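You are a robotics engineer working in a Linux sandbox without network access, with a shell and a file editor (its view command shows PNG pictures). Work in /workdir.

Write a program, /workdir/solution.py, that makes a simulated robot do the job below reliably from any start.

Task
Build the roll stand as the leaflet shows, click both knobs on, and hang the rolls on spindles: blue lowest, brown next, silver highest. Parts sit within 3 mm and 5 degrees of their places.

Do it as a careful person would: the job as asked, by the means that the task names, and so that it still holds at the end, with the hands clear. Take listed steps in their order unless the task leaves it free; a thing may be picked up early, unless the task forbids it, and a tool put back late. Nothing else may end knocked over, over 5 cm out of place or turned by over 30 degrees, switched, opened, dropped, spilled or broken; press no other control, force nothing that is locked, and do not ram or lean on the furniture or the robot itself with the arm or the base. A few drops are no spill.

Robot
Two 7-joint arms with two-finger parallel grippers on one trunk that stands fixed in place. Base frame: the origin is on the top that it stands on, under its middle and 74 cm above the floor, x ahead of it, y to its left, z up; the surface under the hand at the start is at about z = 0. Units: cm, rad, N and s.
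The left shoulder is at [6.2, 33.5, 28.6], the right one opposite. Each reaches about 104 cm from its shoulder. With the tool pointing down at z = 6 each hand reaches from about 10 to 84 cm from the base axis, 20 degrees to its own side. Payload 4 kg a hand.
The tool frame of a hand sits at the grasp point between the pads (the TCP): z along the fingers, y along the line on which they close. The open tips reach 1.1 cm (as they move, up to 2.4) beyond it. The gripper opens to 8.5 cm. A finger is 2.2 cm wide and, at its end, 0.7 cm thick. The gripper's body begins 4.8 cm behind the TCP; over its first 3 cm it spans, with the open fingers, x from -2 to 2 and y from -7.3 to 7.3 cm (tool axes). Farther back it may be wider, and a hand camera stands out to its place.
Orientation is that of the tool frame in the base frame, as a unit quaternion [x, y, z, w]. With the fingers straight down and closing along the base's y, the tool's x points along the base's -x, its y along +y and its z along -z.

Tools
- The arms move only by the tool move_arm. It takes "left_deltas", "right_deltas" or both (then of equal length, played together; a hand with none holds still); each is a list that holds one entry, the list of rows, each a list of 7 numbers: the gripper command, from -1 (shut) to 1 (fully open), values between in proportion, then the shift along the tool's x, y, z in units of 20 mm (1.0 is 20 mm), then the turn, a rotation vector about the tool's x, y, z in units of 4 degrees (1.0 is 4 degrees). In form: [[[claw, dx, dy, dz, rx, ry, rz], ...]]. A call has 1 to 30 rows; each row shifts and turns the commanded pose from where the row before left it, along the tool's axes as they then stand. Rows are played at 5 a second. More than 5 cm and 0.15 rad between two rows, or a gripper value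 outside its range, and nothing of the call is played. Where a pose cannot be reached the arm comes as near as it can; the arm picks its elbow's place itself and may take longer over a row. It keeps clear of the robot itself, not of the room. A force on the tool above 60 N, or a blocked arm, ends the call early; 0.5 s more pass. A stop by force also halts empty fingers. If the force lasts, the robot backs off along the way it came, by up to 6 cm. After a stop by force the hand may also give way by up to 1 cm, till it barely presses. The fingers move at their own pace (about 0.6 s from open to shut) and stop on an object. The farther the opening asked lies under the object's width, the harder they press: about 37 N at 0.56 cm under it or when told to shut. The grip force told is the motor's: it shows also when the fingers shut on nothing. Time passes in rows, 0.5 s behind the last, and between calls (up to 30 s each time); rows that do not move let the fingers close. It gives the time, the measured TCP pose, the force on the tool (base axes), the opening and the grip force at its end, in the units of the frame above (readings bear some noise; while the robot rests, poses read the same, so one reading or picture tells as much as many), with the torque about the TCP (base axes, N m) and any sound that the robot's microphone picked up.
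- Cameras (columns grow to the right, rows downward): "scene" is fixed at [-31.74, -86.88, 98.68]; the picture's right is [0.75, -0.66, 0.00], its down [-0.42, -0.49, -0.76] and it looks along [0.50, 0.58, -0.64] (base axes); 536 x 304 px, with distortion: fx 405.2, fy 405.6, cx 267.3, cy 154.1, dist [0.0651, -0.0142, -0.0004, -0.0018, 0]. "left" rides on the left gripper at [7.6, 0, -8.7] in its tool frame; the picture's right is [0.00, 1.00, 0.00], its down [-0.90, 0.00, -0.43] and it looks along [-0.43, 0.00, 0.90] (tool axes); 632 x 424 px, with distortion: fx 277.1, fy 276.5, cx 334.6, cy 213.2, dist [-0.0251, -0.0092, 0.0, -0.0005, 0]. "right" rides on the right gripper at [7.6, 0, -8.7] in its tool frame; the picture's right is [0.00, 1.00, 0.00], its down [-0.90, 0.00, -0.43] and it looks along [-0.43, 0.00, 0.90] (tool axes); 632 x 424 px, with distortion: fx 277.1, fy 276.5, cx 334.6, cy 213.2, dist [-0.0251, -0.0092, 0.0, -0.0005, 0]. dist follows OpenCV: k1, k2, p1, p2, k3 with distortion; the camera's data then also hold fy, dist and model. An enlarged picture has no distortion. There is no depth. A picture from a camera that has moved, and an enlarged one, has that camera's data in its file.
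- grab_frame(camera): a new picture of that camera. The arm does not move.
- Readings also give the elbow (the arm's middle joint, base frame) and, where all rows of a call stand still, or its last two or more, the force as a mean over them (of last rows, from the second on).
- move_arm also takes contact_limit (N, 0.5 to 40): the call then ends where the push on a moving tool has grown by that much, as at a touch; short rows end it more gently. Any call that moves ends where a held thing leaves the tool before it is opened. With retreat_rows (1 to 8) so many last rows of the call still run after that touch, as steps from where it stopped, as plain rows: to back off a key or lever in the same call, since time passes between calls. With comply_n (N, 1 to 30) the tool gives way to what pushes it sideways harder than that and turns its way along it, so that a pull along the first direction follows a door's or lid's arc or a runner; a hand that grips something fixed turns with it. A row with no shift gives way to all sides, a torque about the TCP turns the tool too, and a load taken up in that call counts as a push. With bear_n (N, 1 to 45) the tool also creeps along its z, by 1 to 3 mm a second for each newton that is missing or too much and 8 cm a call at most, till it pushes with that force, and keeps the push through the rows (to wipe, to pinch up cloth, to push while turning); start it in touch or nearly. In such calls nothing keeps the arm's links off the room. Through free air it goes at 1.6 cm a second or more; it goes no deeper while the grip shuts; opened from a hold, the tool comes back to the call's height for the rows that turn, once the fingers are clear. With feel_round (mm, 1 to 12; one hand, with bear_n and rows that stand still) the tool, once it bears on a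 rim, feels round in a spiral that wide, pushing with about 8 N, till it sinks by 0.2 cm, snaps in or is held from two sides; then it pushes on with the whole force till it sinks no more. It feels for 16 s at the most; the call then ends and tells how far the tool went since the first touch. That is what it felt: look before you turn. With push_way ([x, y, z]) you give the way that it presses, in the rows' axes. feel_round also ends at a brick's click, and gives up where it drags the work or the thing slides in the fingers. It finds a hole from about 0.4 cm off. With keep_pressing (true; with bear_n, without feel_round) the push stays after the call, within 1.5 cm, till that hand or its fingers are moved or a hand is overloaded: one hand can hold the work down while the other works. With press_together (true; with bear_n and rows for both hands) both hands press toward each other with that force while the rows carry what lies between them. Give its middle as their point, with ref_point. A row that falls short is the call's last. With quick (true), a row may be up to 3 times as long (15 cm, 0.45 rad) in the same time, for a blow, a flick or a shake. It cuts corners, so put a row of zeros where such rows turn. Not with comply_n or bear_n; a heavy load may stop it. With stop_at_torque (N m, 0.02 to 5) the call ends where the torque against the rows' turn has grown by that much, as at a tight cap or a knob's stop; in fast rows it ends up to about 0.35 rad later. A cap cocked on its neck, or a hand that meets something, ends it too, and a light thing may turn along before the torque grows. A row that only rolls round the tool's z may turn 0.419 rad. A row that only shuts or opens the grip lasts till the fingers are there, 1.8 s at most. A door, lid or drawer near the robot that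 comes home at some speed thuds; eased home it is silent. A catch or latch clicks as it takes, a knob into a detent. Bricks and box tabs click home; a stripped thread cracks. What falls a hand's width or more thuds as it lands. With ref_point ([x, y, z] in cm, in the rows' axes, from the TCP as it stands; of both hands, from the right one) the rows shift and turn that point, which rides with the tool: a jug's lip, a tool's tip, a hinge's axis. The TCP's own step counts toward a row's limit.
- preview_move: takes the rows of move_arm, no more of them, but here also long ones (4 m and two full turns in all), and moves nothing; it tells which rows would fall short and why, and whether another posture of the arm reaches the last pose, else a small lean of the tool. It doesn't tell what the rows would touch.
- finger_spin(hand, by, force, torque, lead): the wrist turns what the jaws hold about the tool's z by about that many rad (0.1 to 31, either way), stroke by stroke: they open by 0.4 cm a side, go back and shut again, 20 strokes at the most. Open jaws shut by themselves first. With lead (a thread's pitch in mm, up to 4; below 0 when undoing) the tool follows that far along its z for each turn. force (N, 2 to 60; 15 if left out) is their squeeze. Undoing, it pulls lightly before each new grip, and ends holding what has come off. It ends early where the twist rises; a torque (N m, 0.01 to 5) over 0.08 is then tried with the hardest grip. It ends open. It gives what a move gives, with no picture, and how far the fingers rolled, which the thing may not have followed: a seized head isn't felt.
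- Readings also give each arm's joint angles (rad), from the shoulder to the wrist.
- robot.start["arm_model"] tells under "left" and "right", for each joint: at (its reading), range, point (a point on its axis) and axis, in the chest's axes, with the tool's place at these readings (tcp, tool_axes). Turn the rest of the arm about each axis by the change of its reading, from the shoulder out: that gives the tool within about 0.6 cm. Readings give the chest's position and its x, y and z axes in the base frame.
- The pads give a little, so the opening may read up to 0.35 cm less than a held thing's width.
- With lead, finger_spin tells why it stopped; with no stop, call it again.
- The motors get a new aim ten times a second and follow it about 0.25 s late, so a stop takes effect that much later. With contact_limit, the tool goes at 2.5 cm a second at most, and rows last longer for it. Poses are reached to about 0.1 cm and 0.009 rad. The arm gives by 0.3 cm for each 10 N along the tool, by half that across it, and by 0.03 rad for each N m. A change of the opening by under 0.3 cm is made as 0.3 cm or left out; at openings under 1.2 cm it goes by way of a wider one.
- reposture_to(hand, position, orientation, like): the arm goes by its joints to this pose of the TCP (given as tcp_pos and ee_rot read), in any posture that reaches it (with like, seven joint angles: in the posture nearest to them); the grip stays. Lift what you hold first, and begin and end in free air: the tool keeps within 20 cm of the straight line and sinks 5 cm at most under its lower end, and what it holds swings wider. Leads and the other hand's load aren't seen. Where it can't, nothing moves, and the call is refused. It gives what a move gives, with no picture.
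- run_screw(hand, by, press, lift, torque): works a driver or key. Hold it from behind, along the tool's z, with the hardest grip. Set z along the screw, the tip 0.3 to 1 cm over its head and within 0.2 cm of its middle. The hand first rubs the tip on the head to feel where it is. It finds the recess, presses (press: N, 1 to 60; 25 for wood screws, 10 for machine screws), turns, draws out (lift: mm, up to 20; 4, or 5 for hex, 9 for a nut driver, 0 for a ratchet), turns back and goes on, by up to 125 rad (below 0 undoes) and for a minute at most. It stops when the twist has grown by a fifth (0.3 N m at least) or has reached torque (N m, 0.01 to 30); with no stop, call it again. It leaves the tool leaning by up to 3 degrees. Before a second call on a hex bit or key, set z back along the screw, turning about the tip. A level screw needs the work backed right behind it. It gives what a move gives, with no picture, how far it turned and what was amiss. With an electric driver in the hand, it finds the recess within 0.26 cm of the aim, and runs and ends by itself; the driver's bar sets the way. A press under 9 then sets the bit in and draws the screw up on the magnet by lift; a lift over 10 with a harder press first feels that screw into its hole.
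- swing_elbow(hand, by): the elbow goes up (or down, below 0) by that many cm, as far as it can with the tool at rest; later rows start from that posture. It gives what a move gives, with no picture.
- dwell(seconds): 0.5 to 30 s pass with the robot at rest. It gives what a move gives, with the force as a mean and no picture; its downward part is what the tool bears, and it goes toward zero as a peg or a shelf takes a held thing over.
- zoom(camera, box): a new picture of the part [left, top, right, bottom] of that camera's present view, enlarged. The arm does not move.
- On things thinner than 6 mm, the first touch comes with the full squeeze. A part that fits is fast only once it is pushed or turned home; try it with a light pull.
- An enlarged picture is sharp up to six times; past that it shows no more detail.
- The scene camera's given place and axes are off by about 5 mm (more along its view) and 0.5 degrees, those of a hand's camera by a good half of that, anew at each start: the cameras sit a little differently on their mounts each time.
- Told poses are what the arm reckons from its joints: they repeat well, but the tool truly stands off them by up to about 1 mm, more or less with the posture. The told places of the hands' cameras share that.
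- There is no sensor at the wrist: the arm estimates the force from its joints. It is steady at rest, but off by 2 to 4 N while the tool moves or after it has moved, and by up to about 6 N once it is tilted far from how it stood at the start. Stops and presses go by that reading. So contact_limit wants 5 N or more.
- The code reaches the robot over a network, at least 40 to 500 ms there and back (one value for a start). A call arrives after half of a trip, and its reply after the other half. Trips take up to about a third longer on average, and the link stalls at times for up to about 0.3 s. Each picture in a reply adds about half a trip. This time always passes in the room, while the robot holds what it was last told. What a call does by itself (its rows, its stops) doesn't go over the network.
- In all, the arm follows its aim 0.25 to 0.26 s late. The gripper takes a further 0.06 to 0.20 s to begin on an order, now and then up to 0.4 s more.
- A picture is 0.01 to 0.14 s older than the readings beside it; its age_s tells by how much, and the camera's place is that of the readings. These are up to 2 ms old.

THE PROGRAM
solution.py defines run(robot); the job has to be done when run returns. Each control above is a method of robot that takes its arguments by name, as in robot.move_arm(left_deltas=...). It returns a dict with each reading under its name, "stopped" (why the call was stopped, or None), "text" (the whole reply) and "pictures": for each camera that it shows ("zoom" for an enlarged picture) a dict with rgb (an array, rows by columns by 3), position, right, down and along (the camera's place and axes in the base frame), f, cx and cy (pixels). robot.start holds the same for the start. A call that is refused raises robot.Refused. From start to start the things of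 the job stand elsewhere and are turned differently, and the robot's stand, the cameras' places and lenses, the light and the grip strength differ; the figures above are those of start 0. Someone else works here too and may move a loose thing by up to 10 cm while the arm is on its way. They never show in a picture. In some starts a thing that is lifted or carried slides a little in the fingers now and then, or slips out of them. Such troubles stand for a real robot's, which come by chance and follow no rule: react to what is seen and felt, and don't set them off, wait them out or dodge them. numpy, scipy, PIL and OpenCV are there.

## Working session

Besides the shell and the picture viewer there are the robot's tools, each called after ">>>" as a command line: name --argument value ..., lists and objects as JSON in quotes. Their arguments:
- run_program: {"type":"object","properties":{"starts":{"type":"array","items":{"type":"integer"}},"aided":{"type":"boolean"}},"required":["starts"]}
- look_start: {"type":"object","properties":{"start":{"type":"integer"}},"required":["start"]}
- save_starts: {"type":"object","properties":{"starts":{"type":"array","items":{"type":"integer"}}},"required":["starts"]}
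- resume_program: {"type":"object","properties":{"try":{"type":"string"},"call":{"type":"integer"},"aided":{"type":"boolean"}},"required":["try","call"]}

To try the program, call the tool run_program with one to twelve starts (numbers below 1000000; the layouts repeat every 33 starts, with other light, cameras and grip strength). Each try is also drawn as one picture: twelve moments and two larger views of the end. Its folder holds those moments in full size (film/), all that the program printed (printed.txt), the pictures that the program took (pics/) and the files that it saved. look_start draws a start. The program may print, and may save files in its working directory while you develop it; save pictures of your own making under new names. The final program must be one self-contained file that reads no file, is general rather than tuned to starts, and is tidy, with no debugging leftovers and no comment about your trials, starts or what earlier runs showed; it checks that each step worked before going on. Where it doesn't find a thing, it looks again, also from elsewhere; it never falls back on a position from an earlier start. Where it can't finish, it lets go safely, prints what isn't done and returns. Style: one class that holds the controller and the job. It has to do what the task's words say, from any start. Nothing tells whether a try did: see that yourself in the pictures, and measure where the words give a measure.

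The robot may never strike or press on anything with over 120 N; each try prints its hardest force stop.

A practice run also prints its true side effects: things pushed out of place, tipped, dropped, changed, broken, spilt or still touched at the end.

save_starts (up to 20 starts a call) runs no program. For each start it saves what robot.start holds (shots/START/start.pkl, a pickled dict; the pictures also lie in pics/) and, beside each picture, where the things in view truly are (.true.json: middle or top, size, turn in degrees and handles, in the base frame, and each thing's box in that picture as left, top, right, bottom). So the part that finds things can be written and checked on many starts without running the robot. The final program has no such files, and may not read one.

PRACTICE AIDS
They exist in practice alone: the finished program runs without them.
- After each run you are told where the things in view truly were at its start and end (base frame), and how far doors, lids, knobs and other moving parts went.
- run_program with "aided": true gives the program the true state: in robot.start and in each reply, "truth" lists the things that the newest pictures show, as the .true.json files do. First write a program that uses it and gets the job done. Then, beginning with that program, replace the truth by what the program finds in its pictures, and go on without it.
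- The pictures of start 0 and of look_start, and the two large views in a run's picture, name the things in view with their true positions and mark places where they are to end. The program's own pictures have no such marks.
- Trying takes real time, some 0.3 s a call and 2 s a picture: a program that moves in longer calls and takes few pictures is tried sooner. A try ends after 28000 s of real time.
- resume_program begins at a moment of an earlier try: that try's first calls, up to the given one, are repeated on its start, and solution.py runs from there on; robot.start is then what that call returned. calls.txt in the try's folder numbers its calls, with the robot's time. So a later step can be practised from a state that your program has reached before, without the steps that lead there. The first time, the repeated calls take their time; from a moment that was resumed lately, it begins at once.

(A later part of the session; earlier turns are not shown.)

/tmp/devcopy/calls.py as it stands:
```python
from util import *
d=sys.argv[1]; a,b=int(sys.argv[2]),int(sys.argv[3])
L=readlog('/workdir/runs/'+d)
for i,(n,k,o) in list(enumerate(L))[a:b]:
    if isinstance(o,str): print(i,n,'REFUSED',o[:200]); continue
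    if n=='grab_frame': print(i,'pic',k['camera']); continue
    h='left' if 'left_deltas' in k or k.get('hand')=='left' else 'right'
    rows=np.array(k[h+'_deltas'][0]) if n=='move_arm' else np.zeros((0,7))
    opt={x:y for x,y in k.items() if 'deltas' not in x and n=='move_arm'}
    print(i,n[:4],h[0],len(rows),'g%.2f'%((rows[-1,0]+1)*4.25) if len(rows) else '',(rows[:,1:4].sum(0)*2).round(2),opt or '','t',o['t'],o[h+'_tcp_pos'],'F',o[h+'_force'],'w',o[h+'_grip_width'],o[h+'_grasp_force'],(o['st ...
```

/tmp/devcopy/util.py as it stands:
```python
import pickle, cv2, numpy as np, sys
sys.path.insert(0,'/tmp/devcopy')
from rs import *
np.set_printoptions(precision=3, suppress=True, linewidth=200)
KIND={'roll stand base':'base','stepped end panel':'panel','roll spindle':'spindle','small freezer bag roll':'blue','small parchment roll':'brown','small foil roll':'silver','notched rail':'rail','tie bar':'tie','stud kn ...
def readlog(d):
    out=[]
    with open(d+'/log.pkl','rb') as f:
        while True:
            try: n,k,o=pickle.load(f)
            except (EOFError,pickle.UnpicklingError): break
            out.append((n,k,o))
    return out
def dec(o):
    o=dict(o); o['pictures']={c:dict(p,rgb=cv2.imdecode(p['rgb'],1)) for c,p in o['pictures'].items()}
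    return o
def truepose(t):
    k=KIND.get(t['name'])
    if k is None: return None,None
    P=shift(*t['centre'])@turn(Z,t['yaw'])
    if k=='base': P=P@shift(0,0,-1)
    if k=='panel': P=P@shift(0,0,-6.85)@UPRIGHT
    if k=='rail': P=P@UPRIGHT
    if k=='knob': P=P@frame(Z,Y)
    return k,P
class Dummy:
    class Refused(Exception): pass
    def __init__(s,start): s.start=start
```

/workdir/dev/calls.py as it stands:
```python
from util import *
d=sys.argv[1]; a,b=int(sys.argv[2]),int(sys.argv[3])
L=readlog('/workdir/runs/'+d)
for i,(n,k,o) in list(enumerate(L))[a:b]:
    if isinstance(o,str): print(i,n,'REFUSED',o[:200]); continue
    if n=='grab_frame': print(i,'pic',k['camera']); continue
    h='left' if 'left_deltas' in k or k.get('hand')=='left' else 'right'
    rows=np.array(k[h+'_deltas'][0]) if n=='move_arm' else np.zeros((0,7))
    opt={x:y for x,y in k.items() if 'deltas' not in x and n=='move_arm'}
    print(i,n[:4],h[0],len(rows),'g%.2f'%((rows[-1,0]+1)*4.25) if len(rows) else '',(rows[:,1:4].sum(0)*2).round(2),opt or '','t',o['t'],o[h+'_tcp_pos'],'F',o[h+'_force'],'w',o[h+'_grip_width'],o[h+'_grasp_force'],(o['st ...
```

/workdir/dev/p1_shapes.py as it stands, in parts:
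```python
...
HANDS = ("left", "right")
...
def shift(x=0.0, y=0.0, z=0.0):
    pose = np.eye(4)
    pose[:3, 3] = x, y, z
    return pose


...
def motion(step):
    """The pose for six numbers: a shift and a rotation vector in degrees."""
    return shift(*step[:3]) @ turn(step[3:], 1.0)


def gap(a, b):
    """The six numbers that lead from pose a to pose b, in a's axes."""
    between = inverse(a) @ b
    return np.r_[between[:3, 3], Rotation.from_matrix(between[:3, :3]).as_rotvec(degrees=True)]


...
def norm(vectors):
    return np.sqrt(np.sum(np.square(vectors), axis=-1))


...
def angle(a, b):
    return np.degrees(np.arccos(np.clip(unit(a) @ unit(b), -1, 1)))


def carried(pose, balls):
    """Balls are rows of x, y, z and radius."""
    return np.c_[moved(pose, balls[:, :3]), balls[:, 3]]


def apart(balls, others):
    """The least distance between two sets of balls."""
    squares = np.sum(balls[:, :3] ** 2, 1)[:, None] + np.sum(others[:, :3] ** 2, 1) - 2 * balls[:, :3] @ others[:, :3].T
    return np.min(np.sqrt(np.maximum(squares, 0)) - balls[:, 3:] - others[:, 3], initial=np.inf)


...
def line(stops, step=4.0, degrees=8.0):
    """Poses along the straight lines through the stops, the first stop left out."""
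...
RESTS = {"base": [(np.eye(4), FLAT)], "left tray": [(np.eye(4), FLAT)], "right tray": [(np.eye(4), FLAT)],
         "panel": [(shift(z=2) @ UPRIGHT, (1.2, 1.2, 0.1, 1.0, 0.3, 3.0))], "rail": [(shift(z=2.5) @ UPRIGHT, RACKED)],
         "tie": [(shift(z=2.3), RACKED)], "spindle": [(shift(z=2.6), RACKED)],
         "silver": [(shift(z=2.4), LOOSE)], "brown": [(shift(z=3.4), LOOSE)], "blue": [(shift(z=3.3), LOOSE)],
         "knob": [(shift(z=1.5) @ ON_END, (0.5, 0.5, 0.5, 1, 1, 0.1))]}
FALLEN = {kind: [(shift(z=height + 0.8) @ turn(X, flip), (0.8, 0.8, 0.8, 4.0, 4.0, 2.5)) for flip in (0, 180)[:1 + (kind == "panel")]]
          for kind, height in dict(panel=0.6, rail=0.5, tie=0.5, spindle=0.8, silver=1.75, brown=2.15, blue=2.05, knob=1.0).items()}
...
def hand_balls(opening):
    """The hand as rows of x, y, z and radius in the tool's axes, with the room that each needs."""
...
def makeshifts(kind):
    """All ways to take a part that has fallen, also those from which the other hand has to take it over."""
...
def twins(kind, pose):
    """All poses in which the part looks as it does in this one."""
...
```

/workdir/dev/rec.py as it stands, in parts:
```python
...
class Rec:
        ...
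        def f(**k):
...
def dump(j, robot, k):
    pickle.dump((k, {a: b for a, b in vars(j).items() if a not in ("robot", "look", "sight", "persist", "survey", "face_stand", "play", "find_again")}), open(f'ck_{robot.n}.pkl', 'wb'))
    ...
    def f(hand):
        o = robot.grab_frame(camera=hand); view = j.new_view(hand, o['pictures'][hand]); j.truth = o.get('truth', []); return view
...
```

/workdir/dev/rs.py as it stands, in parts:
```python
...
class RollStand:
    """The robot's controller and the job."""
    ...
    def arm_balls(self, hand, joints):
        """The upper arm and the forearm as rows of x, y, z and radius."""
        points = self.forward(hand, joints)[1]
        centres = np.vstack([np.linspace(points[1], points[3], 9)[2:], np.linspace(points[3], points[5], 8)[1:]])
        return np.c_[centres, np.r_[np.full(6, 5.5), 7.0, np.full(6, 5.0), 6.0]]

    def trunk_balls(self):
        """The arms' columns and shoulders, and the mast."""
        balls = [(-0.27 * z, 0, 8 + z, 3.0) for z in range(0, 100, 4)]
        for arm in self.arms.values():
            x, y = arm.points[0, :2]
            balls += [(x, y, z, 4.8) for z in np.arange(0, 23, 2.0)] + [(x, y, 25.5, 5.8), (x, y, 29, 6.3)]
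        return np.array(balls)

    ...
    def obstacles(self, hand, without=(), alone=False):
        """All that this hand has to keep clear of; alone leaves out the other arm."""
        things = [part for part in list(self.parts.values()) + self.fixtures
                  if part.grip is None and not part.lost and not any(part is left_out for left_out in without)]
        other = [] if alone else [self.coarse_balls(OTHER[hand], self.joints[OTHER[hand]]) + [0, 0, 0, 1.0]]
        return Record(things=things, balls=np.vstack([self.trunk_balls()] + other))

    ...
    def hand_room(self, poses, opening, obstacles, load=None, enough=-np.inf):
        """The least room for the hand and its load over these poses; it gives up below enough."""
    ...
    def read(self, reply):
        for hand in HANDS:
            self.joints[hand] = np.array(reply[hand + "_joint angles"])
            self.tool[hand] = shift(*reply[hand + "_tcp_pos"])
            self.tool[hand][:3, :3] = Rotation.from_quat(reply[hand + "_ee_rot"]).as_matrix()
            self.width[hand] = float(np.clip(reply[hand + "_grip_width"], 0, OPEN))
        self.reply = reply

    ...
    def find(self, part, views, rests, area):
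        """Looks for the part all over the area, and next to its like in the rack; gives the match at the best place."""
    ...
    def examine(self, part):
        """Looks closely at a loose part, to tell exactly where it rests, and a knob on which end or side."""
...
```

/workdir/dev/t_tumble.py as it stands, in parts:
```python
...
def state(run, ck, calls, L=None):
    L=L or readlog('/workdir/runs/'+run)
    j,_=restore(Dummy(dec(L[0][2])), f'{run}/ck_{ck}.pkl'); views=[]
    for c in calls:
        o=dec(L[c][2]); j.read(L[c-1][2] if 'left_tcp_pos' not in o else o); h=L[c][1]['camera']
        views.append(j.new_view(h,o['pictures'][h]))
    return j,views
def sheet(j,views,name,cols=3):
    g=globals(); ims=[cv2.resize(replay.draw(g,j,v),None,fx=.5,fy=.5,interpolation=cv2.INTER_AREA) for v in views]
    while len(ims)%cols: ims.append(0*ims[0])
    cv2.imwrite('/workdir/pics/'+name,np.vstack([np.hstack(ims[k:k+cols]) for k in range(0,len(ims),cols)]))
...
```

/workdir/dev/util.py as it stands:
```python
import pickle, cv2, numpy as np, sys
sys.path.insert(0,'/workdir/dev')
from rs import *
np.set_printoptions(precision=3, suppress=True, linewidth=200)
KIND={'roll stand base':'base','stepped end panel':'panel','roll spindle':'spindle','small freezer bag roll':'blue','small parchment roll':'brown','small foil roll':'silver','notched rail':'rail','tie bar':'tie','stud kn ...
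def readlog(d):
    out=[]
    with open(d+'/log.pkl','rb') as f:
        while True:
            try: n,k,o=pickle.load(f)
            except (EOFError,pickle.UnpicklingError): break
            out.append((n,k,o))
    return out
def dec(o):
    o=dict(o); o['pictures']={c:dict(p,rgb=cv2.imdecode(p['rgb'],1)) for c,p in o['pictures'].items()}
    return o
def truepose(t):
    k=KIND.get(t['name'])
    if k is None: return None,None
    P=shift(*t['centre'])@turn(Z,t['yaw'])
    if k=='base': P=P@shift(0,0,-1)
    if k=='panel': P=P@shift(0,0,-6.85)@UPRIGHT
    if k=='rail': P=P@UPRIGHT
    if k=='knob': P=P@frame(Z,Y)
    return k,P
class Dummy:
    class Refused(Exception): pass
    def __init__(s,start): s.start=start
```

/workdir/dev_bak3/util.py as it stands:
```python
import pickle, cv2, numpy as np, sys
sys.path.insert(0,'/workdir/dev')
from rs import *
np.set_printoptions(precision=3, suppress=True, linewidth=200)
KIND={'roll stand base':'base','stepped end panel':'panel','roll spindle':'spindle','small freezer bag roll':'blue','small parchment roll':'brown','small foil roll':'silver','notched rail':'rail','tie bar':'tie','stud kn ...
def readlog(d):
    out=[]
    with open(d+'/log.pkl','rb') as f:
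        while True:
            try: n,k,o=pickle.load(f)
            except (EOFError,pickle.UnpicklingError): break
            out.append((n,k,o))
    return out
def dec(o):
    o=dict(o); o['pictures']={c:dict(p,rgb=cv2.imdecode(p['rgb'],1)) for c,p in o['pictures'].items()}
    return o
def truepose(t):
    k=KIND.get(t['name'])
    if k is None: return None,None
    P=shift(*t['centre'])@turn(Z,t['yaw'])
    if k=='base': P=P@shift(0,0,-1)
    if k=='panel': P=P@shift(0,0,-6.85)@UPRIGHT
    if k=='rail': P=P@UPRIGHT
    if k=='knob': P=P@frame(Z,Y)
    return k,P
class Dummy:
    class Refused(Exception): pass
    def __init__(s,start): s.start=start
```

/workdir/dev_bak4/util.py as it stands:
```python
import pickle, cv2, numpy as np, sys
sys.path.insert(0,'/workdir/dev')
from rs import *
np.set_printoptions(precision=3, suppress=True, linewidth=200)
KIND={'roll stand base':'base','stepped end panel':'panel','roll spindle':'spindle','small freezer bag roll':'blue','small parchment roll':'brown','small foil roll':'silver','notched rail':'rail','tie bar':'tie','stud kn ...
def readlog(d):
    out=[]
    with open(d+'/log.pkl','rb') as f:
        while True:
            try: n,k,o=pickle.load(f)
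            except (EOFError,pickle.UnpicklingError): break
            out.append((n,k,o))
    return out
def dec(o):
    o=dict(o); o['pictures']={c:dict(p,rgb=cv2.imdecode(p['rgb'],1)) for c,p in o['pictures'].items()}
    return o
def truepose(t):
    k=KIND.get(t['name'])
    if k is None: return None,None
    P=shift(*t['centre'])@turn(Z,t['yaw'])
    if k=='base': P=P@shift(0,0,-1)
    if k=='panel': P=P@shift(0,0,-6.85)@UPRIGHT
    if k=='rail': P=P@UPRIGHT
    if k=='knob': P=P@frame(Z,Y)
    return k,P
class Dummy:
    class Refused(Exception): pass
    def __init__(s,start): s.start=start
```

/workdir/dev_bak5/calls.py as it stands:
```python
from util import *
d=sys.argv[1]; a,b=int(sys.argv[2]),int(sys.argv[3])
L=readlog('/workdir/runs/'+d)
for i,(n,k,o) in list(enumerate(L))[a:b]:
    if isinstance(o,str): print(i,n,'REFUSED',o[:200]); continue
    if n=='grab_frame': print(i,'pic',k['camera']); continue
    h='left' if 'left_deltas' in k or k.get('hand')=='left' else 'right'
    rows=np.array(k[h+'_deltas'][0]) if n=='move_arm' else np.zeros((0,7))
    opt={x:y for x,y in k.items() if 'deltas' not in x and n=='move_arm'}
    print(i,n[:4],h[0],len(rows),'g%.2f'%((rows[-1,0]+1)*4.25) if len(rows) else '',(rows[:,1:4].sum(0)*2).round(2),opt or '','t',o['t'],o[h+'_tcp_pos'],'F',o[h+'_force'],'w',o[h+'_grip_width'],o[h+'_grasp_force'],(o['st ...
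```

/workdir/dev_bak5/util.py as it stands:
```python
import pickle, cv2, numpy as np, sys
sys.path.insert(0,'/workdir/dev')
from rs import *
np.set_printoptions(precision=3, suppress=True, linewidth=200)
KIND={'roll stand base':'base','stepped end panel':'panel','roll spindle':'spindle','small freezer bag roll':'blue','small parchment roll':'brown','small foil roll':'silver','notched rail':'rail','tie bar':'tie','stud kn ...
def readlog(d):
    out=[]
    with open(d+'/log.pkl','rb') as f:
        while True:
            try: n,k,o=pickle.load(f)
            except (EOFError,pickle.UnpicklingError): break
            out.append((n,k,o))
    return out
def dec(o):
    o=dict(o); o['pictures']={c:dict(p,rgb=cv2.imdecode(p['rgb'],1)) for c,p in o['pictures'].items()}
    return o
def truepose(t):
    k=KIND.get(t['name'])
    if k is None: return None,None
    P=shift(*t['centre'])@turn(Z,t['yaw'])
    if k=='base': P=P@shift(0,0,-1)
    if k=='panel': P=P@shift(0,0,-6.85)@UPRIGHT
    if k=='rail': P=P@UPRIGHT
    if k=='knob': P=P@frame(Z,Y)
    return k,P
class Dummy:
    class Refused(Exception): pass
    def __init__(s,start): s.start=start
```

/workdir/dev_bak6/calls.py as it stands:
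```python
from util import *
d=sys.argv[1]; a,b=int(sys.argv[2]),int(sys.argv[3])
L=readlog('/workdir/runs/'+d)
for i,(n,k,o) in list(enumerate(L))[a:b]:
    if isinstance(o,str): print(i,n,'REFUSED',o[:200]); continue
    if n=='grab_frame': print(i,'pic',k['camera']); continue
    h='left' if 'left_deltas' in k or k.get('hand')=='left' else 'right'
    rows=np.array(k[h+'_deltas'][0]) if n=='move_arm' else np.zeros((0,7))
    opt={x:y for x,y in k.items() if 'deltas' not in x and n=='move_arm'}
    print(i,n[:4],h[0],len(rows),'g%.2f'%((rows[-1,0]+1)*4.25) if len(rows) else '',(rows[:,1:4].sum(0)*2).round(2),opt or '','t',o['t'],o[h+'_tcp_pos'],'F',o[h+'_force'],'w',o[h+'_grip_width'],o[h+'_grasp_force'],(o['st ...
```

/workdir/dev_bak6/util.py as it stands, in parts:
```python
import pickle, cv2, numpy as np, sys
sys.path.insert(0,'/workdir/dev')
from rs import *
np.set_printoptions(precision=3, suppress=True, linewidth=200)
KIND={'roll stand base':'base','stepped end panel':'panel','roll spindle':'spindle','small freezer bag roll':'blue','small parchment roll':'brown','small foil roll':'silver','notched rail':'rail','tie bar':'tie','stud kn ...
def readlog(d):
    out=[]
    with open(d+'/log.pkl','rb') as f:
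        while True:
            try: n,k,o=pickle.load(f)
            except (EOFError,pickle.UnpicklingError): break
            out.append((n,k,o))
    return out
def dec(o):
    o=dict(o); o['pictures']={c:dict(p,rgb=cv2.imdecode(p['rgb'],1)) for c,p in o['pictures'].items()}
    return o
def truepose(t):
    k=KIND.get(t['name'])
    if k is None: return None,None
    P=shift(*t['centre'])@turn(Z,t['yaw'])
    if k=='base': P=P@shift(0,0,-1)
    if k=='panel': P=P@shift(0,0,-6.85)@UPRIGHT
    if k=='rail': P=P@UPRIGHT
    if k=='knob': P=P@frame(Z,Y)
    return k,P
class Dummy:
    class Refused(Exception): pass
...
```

View /workdir/runs/024_start133/film.png

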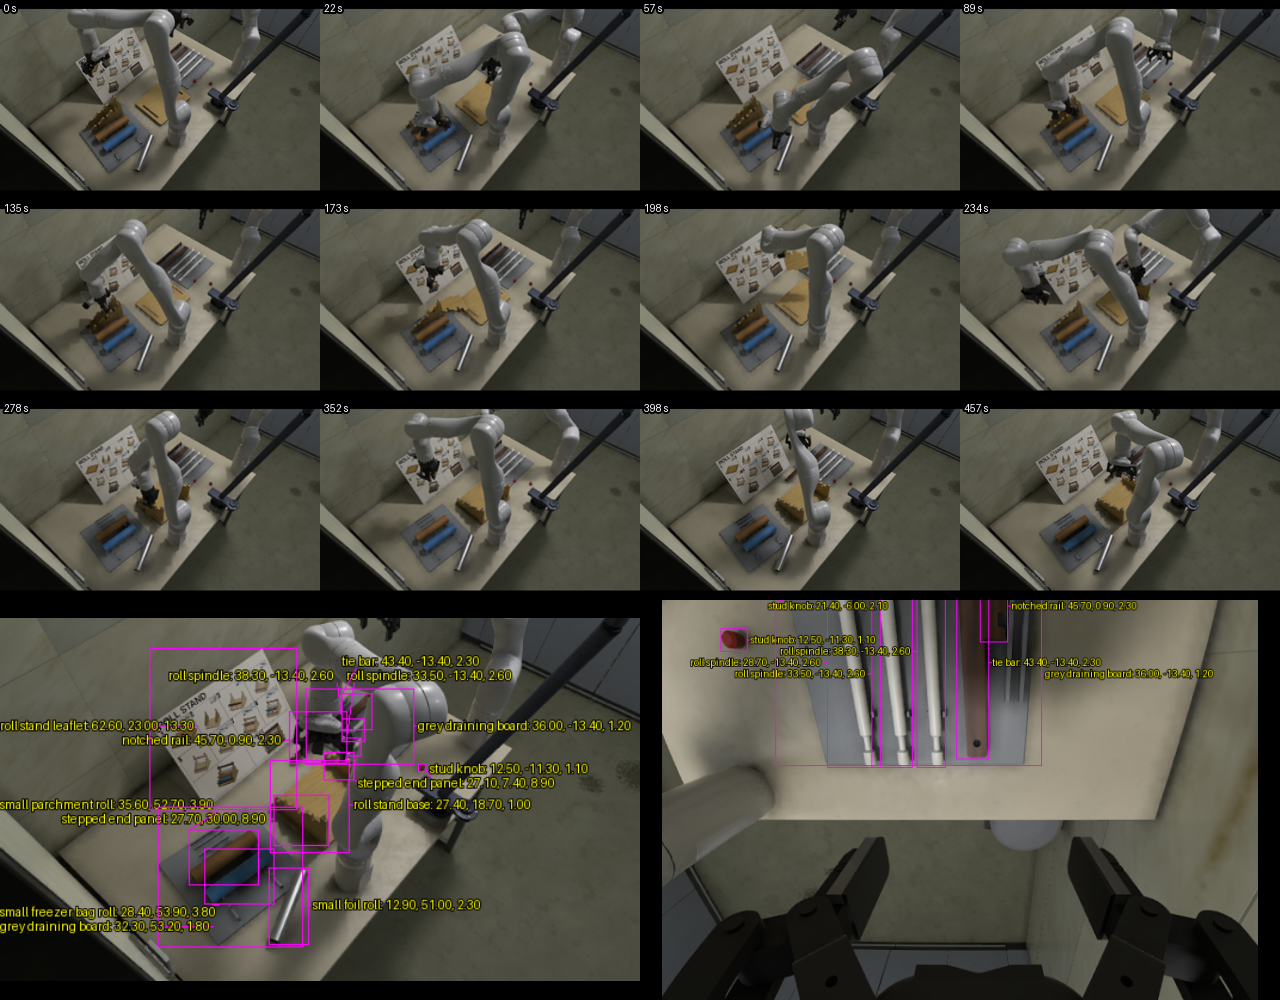

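```bash
cd /workdir/dev; python3 calls.py 024_start139 285 330 | cut -c1-230; cat > /tmp/d2.py <<'EOF'
import sys; sys.path.insert(0,'/workdir/dev')
from t_tumble import *
L=readlog('/workdir/runs/024_start139'); j,_=state('024_start139',285,[],L)
for c in range(285,len(L)):
    o=L[c][2]
    if isinstance(o,str): print(c,'refused',o[:200]); continue
    if 'left_tcp_pos' not in o: continue
    j.read(o); b=j.arm_balls('left',j.joints['left']); T=j.trunk_balls()
    hb=carried(j.tool['left'],hand_balls(4.0))
    rb=j.arm_balls('right',j.joints['right'])
    print(c,L[c][0],j.tool['left'][:3,3].round(1),j.joints['left'].round(2),'mast %.1f col %.1f arm %.1f | hand col %.1f arm %.1f'%(apart(b[1:],T[:25]),apart(b[1:],T[39:]),apart(b,rb),apart(hb,T[39:]),apart(hb,rb)))
EOF
python3 /tmp/d2.py
```

```text
285 pic left
286 move l 1 g4.10 [0. 0. 0.]  t 613.2 [15.08, -15.19, 25.71] F [-1.0, 0.4, 0.7] w 4.16 0.0  
287 move r 6 g3.40 [-0.13 12.03 -0.08]  t 615.3 [22.04, -56.03, 30.0] F [1.1, 2.1, -0.7] w 3.37 0.1  
288 move l 5 g4.10 [ 9.76 -1.15 -1.56]  t 617.2 [23.01, -9.45, 27.45] F [-1.0, -0.8, -0.1] w 4.16 0.1  
289 move l 20 g4.10 [ 4.84 24.45 19.86]  t 621.6 [18.51, -37.06, 12.02] F [-1.2, 1.2, 1.2] w 4.16 0.0  
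290 pic left
291 move l 2 g4.10 [1.02 0.74 3.39]  t 622.7 [18.55, -37.04, 12.07] F [-1.1, 1.0, 1.2] w 4.16 0.1  
292 move l 1 g4.76 [0. 0. 0.]  t 623.7 [18.55, -37.04, 12.07] F [-1.3, 1.1, 1.3] w 4.75 0.0  
293 move l 14 g4.76 [ 0.  0. -7.] {'contact_limit': 25} t 626.5 [18.48, -35.9, 16.63] F [-2.1, 0.6, 0.3] w 4.75 0.0  
294 move r 1 g8.50 [0. 0. 0.]  t 627.8 [22.04, -56.01, 29.98] F [1.0, 2.1, -0.5] w 8.51 0.1  
295 move l 21 g4.76 [-23.01 -59.65 -15.62]  t 633.7 [44.11, 18.37, 30.29] F [-1.0, 1.1, -0.3] w 4.75 0.0  
296 move r 16 g8.50 [ 42.17 -26.48  -0.84]  t 637.8 [33.71, -12.29, 30.05] F [0.0, 0.8, -0.3] w 8.51 0.0  
297 move r 8 g8.50 [16.23 -8.64  0.44]  t 640.0 [21.61, 1.38, 30.54] F [-0.1, 0.9, -0.4] w 8.51 0.0  
298 pic right
299 move r 15 g8.50 [-0.4   7.51  0.02]  t 643.9 [29.81, -0.8, 30.49] F [-1.4, 2.1, -0.8] w 8.51 0.1  
300 pic right
301 move r 14 g8.50 [-25.08  28.82  -0.11]  t 649.1 [22.41, -38.18, 26.46] F [-0.1, 2.1, -0.1] w 8.51 0.1  
302 repo r 0  [0. 0. 0.]  t 653.2 [22.44, -38.13, 26.56] F [-1.1, 0.8, 0.1] w 8.51 0.1  
303 pic right
304 move r 15 g8.50 [-0.32  6.82 -0.03]  t 657.1 [20.52, -45.31, 26.53] F [0.1, 1.4, -0.5] w 8.51 0.1  
305 pic right
306 move r 8 g8.50 [-0.91 -0.41 -3.58]  t 663.8 [19.9, -44.05, 29.98] F [-0.8, 0.9, -2.0] w 8.51 0.1  
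307 repo r 0  [0. 0. 0.]  t 665.5 [19.93, -44.03, 30.05] F [-1.4, 1.1, -1.6] w 8.51 0.0  
308 repo r 0  [0. 0. 0.]  t 672.6 [17.78, -39.43, 16.84] F [0.1, 0.4, -0.1] w 8.51 0.0  
309 pic right
310 move r 16 g8.50 [1.36 3.26 5.53]  t 676.8 [20.82, -40.79, 10.75] F [-1.1, 1.7, -1.3] w 8.51 0.0  
311 pic right
312 pic scene
313 move l 1 g4.10 [0. 0. 0.]  t 692.3 [44.1, 18.37, 30.29] F [-1.2, 1.1, -0.1] w 4.16 0.0  
314 move r 9 g8.50 [ 10.71   3.03 -21.14]  t 695.1 [33.97, -43.96, 30.08] F [-0.6, 1.9, -1.6] w 8.51 0.1  
315 move l 5 g4.10 [-4.05  9.1   0.13]  t 697.0 [39.96, 9.27, 30.1] F [-1.0, 0.7, -0.8] w 4.16 0.0  
316 move l 19 g4.10 [14.86 51.12 24.89]  t 701.4 [18.24, -38.39, 11.07] F [-1.5, 1.4, 1.0] w 4.16 0.1  
317 reposture_to REFUSED it found no way there; nothing moved
318 reposture_to REFUSED it found no way there; nothing moved
319 reposture_to REFUSED it found no way there; nothing moved
320 move l 5 g4.10 [-6.72 -3.93 -6.29]  t 703.6 [22.09, -30.05, 15.27] F [-1.0, 0.2, 0.9] w 4.16 0.0  
321 move l 5 g4.10 [6.72 4.33 6.45]  t 705.3 [18.51, -37.53, 10.96] F [-0.2, 0.3, 2.0] w 4.16 0.1  
322 reposture_to REFUSED it found no way there; nothing moved
323 reposture_to REFUSED it found no way there; nothing moved
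324 reposture_to REFUSED it found no way there; nothing moved
325 move l 5 g4.10 [-6.17 -3.15 -5.86]  t 706.6 [18.47, -37.51, 10.91] F [-0.5, 0.0, 1.7] w 4.16 0.0  
326 move_arm REFUSED row 1 steps farther than a row can; nothing moved
286 move_arm [ 15.1 -15.2  25.7] [ 1.33  0.47 -0.09  1.41  0.06  1.26 -1.94] mast 18.3 col 21.8 arm 17.2 | hand col 9.0 arm 12.3
287 move_arm [ 15.1 -15.2  25.7] [ 1.33  0.47 -0.09  1.41  0.06  1.26 -1.94] mast 18.3 col 21.8 arm 16.2 | hand col 9.0 arm 12.0
288 move_arm [23.  -9.4 27.4] [ 1.15  0.38 -0.07  1.5   0.04  1.26 -1.73] mast 23.7 col 28.9 arm 25.7 | hand col 17.9 arm 21.0
289 move_arm [ 18.5 -37.1  12. ] [ 1.19  1.   -0.46  0.97  0.4   1.   -0.14] mast 18.1 col 6.2 arm 5.2 | hand col 0.8 arm 5.4
291 move_arm [ 18.6 -37.   12.1] [ 1.19  1.   -0.46  0.97  0.4   1.   -0.14] mast 18.1 col 6.2 arm 5.3 | hand col 0.8 arm 5.5
292 move_arm [ 18.6 -37.   12.1] [ 1.19  1.   -0.46  0.97  0.4   1.   -0.14] mast 18.1 col 6.2 arm 5.3 | hand col 0.8 arm 5.5
293 move_arm [ 18.5 -35.9  16.6] [ 1.18  0.92 -0.47  0.97  0.38  1.07 -0.13] mast 18.9 col 9.9 arm 7.2 | hand col -0.3 arm 5.4
294 move_arm [ 18.5 -35.9  16.6] [ 1.18  0.92 -0.47  0.97  0.38  1.07 -0.13] mast 18.9 col 9.9 arm 7.2 | hand col -0.3 arm 5.4
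295 move_arm [44.1 18.4 30.3] [ 0.26  0.26 -0.14  1.58  0.04  1.31 -0.4 ] mast 29.2 col 55.5 arm 57.5 | hand col 51.7 arm 55.4
296 move_arm [44.1 18.4 30.3] [ 0.26  0.26 -0.14  1.58  0.04  1.31 -0.4 ] mast 29.2 col 55.5 arm 22.7 | hand col 51.7 arm 24.0
297 move_arm [44.1 18.4 30.3] [ 0.26  0.26 -0.14  1.58  0.04  1.31 -0.4 ] mast 29.2 col 55.5 arm 16.3 | hand col 51.7 arm 18.3
299 move_arm [44.1 18.4 30.3] [ 0.26  0.26 -0.14  1.58  0.04  1.31 -0.4 ] mast 29.2 col 55.5 arm 15.4 | hand col 51.7 arm 16.8
301 move_arm [44.1 18.4 30.3] [ 0.26  0.26 -0.14  1.58  0.04  1.31 -0.4 ] mast 29.2 col 55.5 arm 52.0 | hand col 51.7 arm 52.8
302 reposture_to [44.1 18.4 30.3] [ 0.26  0.26 -0.14  1.58  0.04  1.31 -0.4 ] mast 29.2 col 55.5 arm 48.9 | hand col 51.7 arm 52.4
304 move_arm [44.1 18.4 30.3] [ 0.26  0.26 -0.14  1.58  0.04  1.31 -0.4 ] mast 29.2 col 55.5 arm 41.9 | hand col 51.7 arm 50.7
306 move_arm [44.1 18.4 30.3] [ 0.26  0.26 -0.14  1.58  0.04  1.31 -0.4 ] mast 29.2 col 55.5 arm 44.5 | hand col 51.7 arm 52.4
307 reposture_to [44.1 18.4 30.3] [ 0.26  0.26 -0.14  1.58  0.04  1.31 -0.4 ] mast 29.2 col 55.5 arm 39.7 | hand col 51.7 arm 48.7
308 reposture_to [44.1 18.4 30.3] [ 0.26  0.26 -0.14  1.58  0.04  1.31 -0.4 ] mast 29.2 col 55.5 arm 42.9 | hand col 51.7 arm 47.5
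310 move_arm [44.1 18.4 30.3] [ 0.26  0.26 -0.14  1.58  0.04  1.31 -0.4 ] mast 29.2 col 55.5 arm 52.4 | hand col 51.7 arm 47.9
313 move_arm [44.1 18.4 30.3] [ 0.26  0.26 -0.14  1.58  0.04  1.31 -0.4 ] mast 29.2 col 55.5 arm 52.4 | hand col 51.7 arm 47.9
314 move_arm [44.1 18.4 30.3] [ 0.26  0.26 -0.14  1.58  0.04  1.31 -0.4 ] mast 29.2 col 55.5 arm 51.0 | hand col 51.7 arm 52.1
315 move_arm [40.   9.3 30.1] [ 0.46  0.28 -0.2   1.56  0.06  1.31 -0.66] mast 28.4 col 50.6 arm 41.2 | hand col 42.2 arm 42.6
316 move_arm [ 18.2 -38.4  11.1] [ 1.19  1.02 -0.48  0.97  0.44  0.95 -0.05] mast 18.0 col 5.1 arm 1.8 | hand col 0.6 arm 2.7
317 refused it found no way there; nothing moved
318 refused it found no way there; nothing moved
319 refused it found no way there; nothing moved
320 move_arm [ 22.1 -30.   15.3] [ 1.01  0.82 -0.52  1.28  0.41  0.86 -0.01] mast 22.4 col 13.3 arm 9.1 | hand col 4.2 arm 7.3
321 move_arm [ 18.5 -37.5  11. ] [ 1.18  1.   -0.47  1.    0.43  0.94 -0.04] mast 18.2 col 5.3 arm 2.2 | hand col 0.7 arm 3.1
322 refused it found no way there; nothing moved
323 refused it found no way there; nothing moved
324 refused it found no way there; nothing moved
325 move_arm [ 18.5 -37.5  10.9] [ 1.18  1.   -0.47  1.    0.43  0.94 -0.04] mast 18.2 col 5.2 arm 2.2 | hand col 0.6 arm 3.1
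326 refused row 1 steps farther than a row can; nothing moved
```

```bash
cd /workdir/dev; cat > /tmp/d3.py <<'EOF'
import sys,glob; sys.path.insert(0,'/workdir/dev')
from util import *
for run in sorted(glob.glob('/workdir/runs/02[0-4]*')):
    try: L=readlog(run)
    except Exception: continue
    j=RollStand(Dummy(dec(L[0][2]))); T=j.trunk_balls(); prev=None; best=[]
    for c,(n,k,o) in enumerate(L):
        if isinstance(o,str) or 'left_tcp_pos' not in o: continue
        before=dict(j.tool); j.read(o)
        if n!='move_arm': continue
        for h in HANDS:
            if h+'_deltas' in k:
                P=before[h]
                for r in k[h+'_deltas'][0]: P=P@motion(np.array(r[1:])*[2,2,2,4,4,4])
                short=norm(gap(j.tool[h],P)[:3])
                hb0=hand_balls(round(j.width[h],1)); hb=carried(j.tool[h],hb0)
                D=norm(hb[:,None,:3]-T[None,:,:3])-hb[:,3:]-T[:,3]; a,b=np.unravel_index(D.argmin(),D.shape)
                if (short>.45 and not o['stopped'] and 'bear_n' not in k) or D.min()<2.2: print(run[-12:],c,h[0],'short %.1f'%short,'d %.1f'%D.min(),hb0[a].round(1),T[b].round(1),j.joints[h].round(1) if D.min()>2.2 else '')
EOF
python3 /tmp/d3.py | cut -c1-170
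```

```text
020_start104 206 l short 1.1 d 20.0 [-1.4 -6.6 -7.1  0.3] [-3.2  0.  20.   3. ] [ 0.9  0.3 -0.1  2.   0.   0.9 -2.5]
020_start104 208 l short 1.0 d 20.4 [-1.4 -6.7 -7.2  0.3] [-3.2  0.  20.   3. ] [ 0.9  0.3 -0.1  1.9  0.   1.  -2.5]
020_start104 235 l short 1.0 d 10.4 [ 1.4 -6.6 -7.1  0.3] [ 6.  33.  29.   6.3] [ 0.5  0.   0.2  2.3  0.   0.8 -1.8]
020_start104 237 l short 1.0 d 10.0 [ 1.4 -6.7 -7.2  0.3] [ 6.  33.  29.   6.3] [ 0.5 -0.   0.2  2.3  0.   0.9 -1.8]
/020_start34 130 r short 0.8 d 1.9 [  5.   -2.2 -16.5   3.4] [ 6.  33.  29.   6.3] 
/020_start34 132 r short 0.0 d 1.9 [  5.   -2.2 -16.5   3.4] [ 6.  33.  29.   6.3] 
/020_start34 173 r short 0.8 d 14.3 [-4.   1.2 -9.5  1.9] [-4.3  0.  24.   3. ] [ 1.8  0.4  0.7  1.8 -0.3  1.  -1. ]
/020_start34 175 r short 0.8 d 14.4 [-1.4 -6.7 -7.3  0.3] [ 6.  33.  29.   6.3] [ 1.8  0.4  0.7  1.8 -0.3  1.  -1.1]
/021_start36 23 r short 0.0 d 2.0 [-1.4 -7.2 -5.8  0.3] [ 6.  33.  29.   6.3] 
/021_start40 25 r short 0.1 d 2.0 [-1.4 -7.3 -4.9  0.3] [ 6.  33.  29.   6.3] 
/021_start41 24 r short 0.1 d 1.6 [ -4.   -1.2 -11.8   1.9] [ 6.  33.  29.   6.3] 
/021_start53 20 l short 0.1 d 2.1 [-4.  -1.2 -9.5  1.9] [ 6.  33.  29.   6.3] 
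/021_start53 32 l short 0.1 d 1.9 [  5.   -2.2 -16.5   3.4] [  6.  -33.   29.    6.3] 
/021_start53 36 l short 0.3 d 2.0 [  5.    2.2 -16.5   3.4] [  6.  -33.   29.    6.3] 
022_start113 186 l short 1.2 d 34.7 [ -4.   -1.2 -11.8   1.9] [ 6.  33.  29.   6.3] [ 0.5  0.5 -0.   1.6  0.   1.  -0.5]
022_start113 188 l short 1.3 d 34.5 [-4.  -1.2 -9.5  1.9] [ 6.  33.  29.   6.3] [ 0.5  0.5 -0.   1.6  0.   1.  -0.5]
022_start113 226 r short 1.1 d 14.4 [  8.6  -1.1 -11.    1.7] [ 6.  33.  29.   6.3] [ 0.9  0.6 -0.5  1.6  0.3  1.1  0.1]
022_start113 228 r short 1.2 d 14.5 [  8.6  -1.1 -11.    1.7] [ 6.  33.  29.   6.3] [ 0.9  0.6 -0.5  1.5  0.3  1.1  0.1]
022_start116 137 l short 0.5 d 14.8 [ -4.   -1.2 -11.8   1.9] [ 6.  33.  29.   6.3] [-0.1  0.2 -0.2  2.4  0.1  0.5 -0.1]
022_start116 138 l short 0.6 d 14.8 [ -4.    1.2 -11.8   1.9] [ 6.  33.  29.   6.3] [-0.2  0.2 -0.2  2.4  0.1  0.5 -0.1]
022_start116 139 l short 0.5 d 14.8 [ -4.    1.2 -11.8   1.9] [ 6.  33.  29.   6.3] [-0.2  0.2 -0.2  2.4  0.   0.5 -0. ]
022_start116 147 l short 0.5 d 14.9 [ -4.   -1.2 -11.8   1.9] [ 6.  33.  29.   6.3] [-0.2  0.2 -0.2  2.3  0.1  0.6 -0.1]
022_start116 260 l short 0.9 d 16.0 [  8.6  -1.1 -11.    1.7] [ 6.  33.  29.   6.3] [ 0.8  0.2 -0.1  2.1  0.   0.9 -2.4]
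022_start116 262 l short 0.9 d 16.1 [  8.6  -1.1 -11.    1.7] [ 6.  33.  29.   6.3] [ 0.8  0.1 -0.1  2.1  0.   0.9 -2.4]
022_start116 325 l short 0.7 d 11.0 [-4.  -1.2 -9.5  1.9] [ 6.  33.  29.   6.3] [ 0.   0.1  0.   2.2 -0.   1.1  0. ]
022_start116 327 l short 0.8 d 11.6 [-4.  -1.2 -9.5  1.9] [ 6.  33.  29.   6.3] [ 0.   0.1  0.   2.2 -0.   1.1  0. ]
023_start102 121 l short 0.6 d 18.4 [ -4.    1.2 -11.8   1.9] [  6.  -33.   29.    6.3] [ 0.9  0.7 -0.4  1.5  0.3  1.  -1.2]
023_start102 191 l short 0.0 d 1.7 [-1.4 -4.  -2.1  0.3] [ 6.  33.  29.   6.3] 
023_start102 217 l short 0.1 d 1.8 [-1.4 -4.  -2.1  0.3] [ 6.  33.  29.   6.3] 
023_start102 244 l short 0.1 d 1.6 [-1.4 -4.  -2.1  0.3] [ 6.  33.  29.   6.3] 
023_start102 270 l short 0.1 d 1.7 [-1.4 -4.  -2.1  0.3] [ 6.  33.  29.   6.3] 
023_start103 148 l short 0.1 d 1.0 [-4.  -1.2 -9.5  1.9] [  6.  -33.   14.    4.8] 
023_start103 149 l short 0.0 d 1.0 [-4.  -1.2 -9.5  1.9] [  6.  -33.   14.    4.8] 
023_start103 150 l short 0.0 d 1.0 [-4.  -1.2 -9.5  1.9] [  6.  -33.   16.    4.8] 
023_start103 151 l short 0.1 d 1.0 [-4.  -1.2 -9.5  1.9] [  6.  -33.   20.    4.8] 
023_start103 181 l short 1.1 d 11.8 [-4.  -1.2 -9.5  1.9] [  6.  -33.   29.    6.3] [ 1.1  0.7 -0.   1.3 -0.2  1.  -2.1]
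023_start103 183 l short 1.1 d 12.6 [-4.  -1.2 -9.5  1.9] [  6.  -33.   29.    6.3] [ 1.1  0.6 -0.   1.3 -0.2  1.  -2.1]
023_start103 216 r short 0.9 d 21.2 [-0.7  2.3  1.8  0.1] [-1.1  0.  12.   3. ] [ 0.1  0.4 -0.6  2.1 -0.5  0.7 -1.3]
023_start103 218 r short 0.9 d 21.2 [  5.    2.2 -16.5   3.4] [  6.  -33.   29.    6.3] [ 0.1  0.3 -0.5  2.1 -0.5  0.8 -1.3]
023_start111 169 r short 1.2 d 15.8 [ 1.4 -6.6 -7.1  0.3] [-3.2  0.  20.   3. ] [ 0.5  0.3 -0.8  2.   0.3  0.9  0.3]
023_start111 171 r short 1.2 d 16.4 [ 1.4 -6.7 -7.2  0.3] [-4.3  0.  24.   3. ] [ 0.5  0.3 -0.8  2.   0.3  1.   0.3]
023_start111 217 l short 1.0 d 4.8 [ 1.4 -6.6 -7.1  0.3] [ 6.  33.  25.5  5.8] [ 0.7 -0.1 -0.   2.4  0.   0.8 -2. ]
023_start111 219 l short 1.0 d 4.2 [ 1.4 -6.7 -7.3  0.3] [ 6.  33.  29.   6.3] [ 0.7 -0.2 -0.   2.4  0.   0.9 -2. ]
023_start118 20 l short 0.2 d 2.2 [-1.4 -7.  -9.   0.3] [ 6.  33.  29.   6.3] 
023_start118 195 l short 1.0 d 19.9 [ -4.   -1.2 -11.8   1.9] [  6.  -33.   29.    6.3] [ 0.8  0.6 -0.5  1.5  0.3  1.1 -2.1]
023_start118 197 l short 0.9 d 19.9 [-4.  -1.2 -9.5  1.9] [  6.  -33.   29.    6.3] [ 0.8  0.6 -0.5  1.4  0.3  1.2 -2.1]
023_start118 245 r short 0.9 d 20.0 [-4.  -1.2 -9.5  1.9] [ 6.  33.  29.   6.3] [ 0.6  0.7 -0.7  1.5  0.2  1.1 -1.5]
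023_start118 247 r short 0.9 d 20.7 [-4.  -1.2 -9.5  1.9] [ 6.  33.  29.   6.3] [ 0.6  0.6 -0.7  1.5  0.2  1.1 -1.5]
023_start118 252 r short 0.2 d 1.4 [ 1.4  6.9 -7.9  0.3] [ 6.  33.  18.   4.8] 
023_start118 255 r short 0.1 d 1.3 [  0.   0. -22.   5.] [ 6.  33.  29.   6.3] 
023_start118 256 r short 0.2 d 1.1 [  0.   0. -26.   5.] [ 6.  33.  29.   6.3] 
023_start118 257 r short 0.2 d 1.3 [  0.   0. -26.   5.] [ 6.  33.  29.   6.3] 
023_start118 258 r short 0.0 d 1.3 [  0.   0. -26.   5.] [ 6.  33.  29.   6.3] 
023_start118 259 r short 0.0 d 1.3 [  0.   0. -26.   5.] [ 6.  33.  29.   6.3] 
023_start118 260 r short 0.0 d 1.3 [  0.   0. -26.   5.] [ 6.  33.  29.   6.3] 
023_start118 261 r short 0.0 d 1.5 [  0.   0. -26.   5.] [ 6.  33.  29.   6.3] 
023_start118 262 r short 0.1 d 1.2 [  5.    2.2 -16.5   3.4] [ 6.  33.  25.5  5.8] 
023_start122 164 l short 1.3 d 26.1 [ -4.   -1.2 -11.8   1.9] [  6.  -33.   29.    6.3] [ 1.   0.7  0.1  1.3 -0.1  1.2 -1.9]
023_start122 166 l short 1.4 d 26.0 [-4.  -1.2 -9.5  1.9] [  6.  -33.   29.    6.3] [ 1.   0.7  0.1  1.3 -0.1  1.2 -1.9]
023_start122 188 l short 1.2 d 11.3 [-1.4  6.6 -7.1  0.3] [  6.  -33.   29.    6.3] [ 1.3  0.4 -0.1  1.7  0.1  1.  -1.4]
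023_start122 190 l short 1.2 d 11.2 [-1.4  6.7 -7.3  0.3] [  6.  -33.   29.    6.3] [ 1.3  0.4 -0.1  1.7  0.1  1.  -1.4]
023_start129 27 l short 0.1 d 2.2 [-4.  -1.2 -9.5  1.9] [ 6.  33.  29.   6.3] 
023_start129 165 r short 1.3 d 34.1 [  8.6  -1.1 -11.    1.7] [-3.2  0.  20.   3. ] [ 0.6  0.5 -0.1  1.6  0.   1.1  2.1]
023_start129 167 r short 1.3 d 34.5 [  8.6  -1.1 -11.    1.7] [-3.2  0.  20.   3. ] [ 0.6  0.5 -0.1  1.5  0.   1.1  2.1]
023_start129 179 l short 0.1 d 2.2 [ -4.    1.2 -11.8   1.9] [  6.  -33.   25.5   5.8] 
023_start129 216 l short 1.1 d 15.1 [  5.   -2.2 -16.5   3.4] [ 6.  33.  29.   6.3] [ 0.7  0.1 -0.1  2.2 -0.3  0.7 -1.9]
023_start129 218 l short 1.0 d 14.8 [  5.   -2.2 -16.5   3.4] [ 6.  33.  29.   6.3] [ 0.7  0.1 -0.1  2.2 -0.3  0.7 -1.9]
023_start129 228 l short 0.1 d 1.8 [0.7 4.2 1.3 0.1] [ 6.  33.  29.   6.3] 
023_start129 242 l short 0.0 d 2.0 [-1.4  6.7 -6.7  0.3] [ 6.  33.  29.   6.3] 
024_start139 250 l short 0.2 d 1.1 [ -4.    1.2 -11.8   1.9] [  6.  -33.   25.5   5.8] 
024_start139 252 l short 0.1 d 1.4 [  0.   0. -18.   5.] [  6.  -33.   29.    6.3] 
024_start139 253 l short 0.1 d 1.3 [  0.   0. -26.   5.] [  6.  -33.   29.    6.3] 
024_start139 254 l short 0.0 d 1.4 [  0.   0. -26.   5.] [  6.  -33.   29.    6.3] 
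024_start139 255 l short 0.1 d 1.2 [  0.   0. -22.   5.] [  6.  -33.   29.    6.3] 
024_start139 256 l short 0.0 d 0.9 [ -4.    1.2 -11.8   1.9] [  6.  -33.   25.5   5.8] 
024_start139 281 l short 1.3 d 7.8 [-4.   1.2 -9.5  1.9] [  6.  -33.   29.    6.3] [ 1.3  0.5 -0.1  1.5  0.1  1.1 -2. ]
024_start139 283 l short 1.5 d 7.9 [-4.   1.2 -9.5  1.9] [  6.  -33.   29.    6.3] [ 1.3  0.5 -0.1  1.5  0.1  1.1 -2. ]
024_start139 289 l short 1.9 d 0.7 [-1.4  6.8 -7.7  0.3] [  6.  -33.   20.    4.8] 
024_start139 291 l short 3.7 d 0.8 [-1.4  6.8 -7.7  0.3] [  6.  -33.   20.    4.8] 
024_start139 292 l short 0.0 d 0.7 [-1.4  6.9 -7.8  0.3] [  6.  -33.   20.    4.8] 
024_start139 293 l short 2.3 d -0.4 [-1.4  6.9 -7.8  0.3] [  6.  -33.   25.5   5.8] 
024_start139 316 l short 0.4 d 0.6 [-1.4  6.8 -7.7  0.3] [  6.  -33.   18.    4.8] 
024_start139 321 l short 1.0 d 0.6 [-1.4  6.8 -7.7  0.3] [  6.  -33.   18.    4.8] 
024_start139 325 l short 9.1 d 0.6 [-1.4  6.8 -7.7  0.3] [  6.  -33.   18.    4.8] 
```

```bash
cd /workdir/dev; python3 calls.py 024_start133 160 180 | grep pic; ls ../runs/024_start133/ck*; cat > /tmp/d4.py <<'EOF'
import sys; sys.path.insert(0,'/workdir/dev')
from t_tumble import *
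L=readlog('/workdir/runs/024_start133')
import glob
ck=max(int(f.split('_')[-1][:-4]) for f in glob.glob('/workdir/runs/024_start133/ck_*'))
pics=[c for c in range(ck,178) if L[c][0]=='grab_frame' and L[c][1]['camera']!='scene']; print(ck,pics)
j,views=state('024_start133',ck,pics,L); p=j.parts['rail']
print(j.find(p,views[:2],RESTS['rail']+FALLEN['rail'],[(23,71),(-24,24)]),p.pose)
p.lost=False; j.views_of=lambda *a:views[-2:]; j.examine(p); print(p.pose)
pickle.dump(p.pose,open('/tmp/rail.pkl','wb'))
sheet(j,views,'m1.png',2)
for hand in HANDS:
  ob=j.obstacles(hand,[p],alone=True); out=[]
  for h in makeshifts('rail'):
    for t in twins('rail',p.pose):
        tool=t@h.pose; out.append((j.hand_room([tool]+line([tool,tool@shift(z=-7)],1.0),h.opening,ob),angle(tool[:3,2],-Z),h.width,h.opening,tool[:3,3].round(1)))
  for o in sorted(out,key=lambda o:-o[0])[:6]: print(o)
  break
EOF
python3 /tmp/d4.py
```

```text
167 pic left
169 pic left
171 pic left
173 pic left
175 pic left
177 pic left
178 pic scene
../runs/024_start133/ck_103.pkl
../runs/024_start133/ck_147.pkl
../runs/024_start133/ck_169.pkl
../runs/024_start133/ck_40.pkl
../runs/024_start133/ck_60.pkl
169 [169, 171, 173, 175, 177]
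0.319059850963411 [[-0.18 -0.17 -0.97 43.66]
 [-0.92  0.39  0.1   1.75]
 [ 0.36  0.91 -0.22  5.6 ]
 [ 0.    0.    0.    1.  ]]
 examine rail 2 [0.11] [44.67  1.49  4.93] [-0.17 -0.91  0.37]
[[-0.17 -0.14 -0.98 44.67]
 [-0.91  0.4   0.1   1.49]
 [ 0.37  0.91 -0.19  4.93]
 [ 0.    0.    0.    1.  ]]
(np.float64(4.4547625655270116), np.float64(11.381348856232119), 1.0, 2.6, array([42.9, -5.6, 10.1]))
(np.float64(4.4547625655270116), np.float64(11.381348856232119), 1.0, 2.6, array([42.9, -5.6, 10.1]))
(np.float64(4.432195285493759), np.float64(11.381348856232119), 1.0, 1.7, array([42.9, -5.6, 10.1]))
(np.float64(4.432195285493759), np.float64(11.381348856232119), 1.0, 1.7, array([42.9, -5.6, 10.1]))
(np.float64(4.12303909943987), np.float64(24.86703230876258), 1.0, 2.6, array([43. , -4.9, 10. ]))
(np.float64(4.12303909943987), np.float64(24.86703230876258), 1.0, 2.6, array([43. , -4.9, 10. ]))
```

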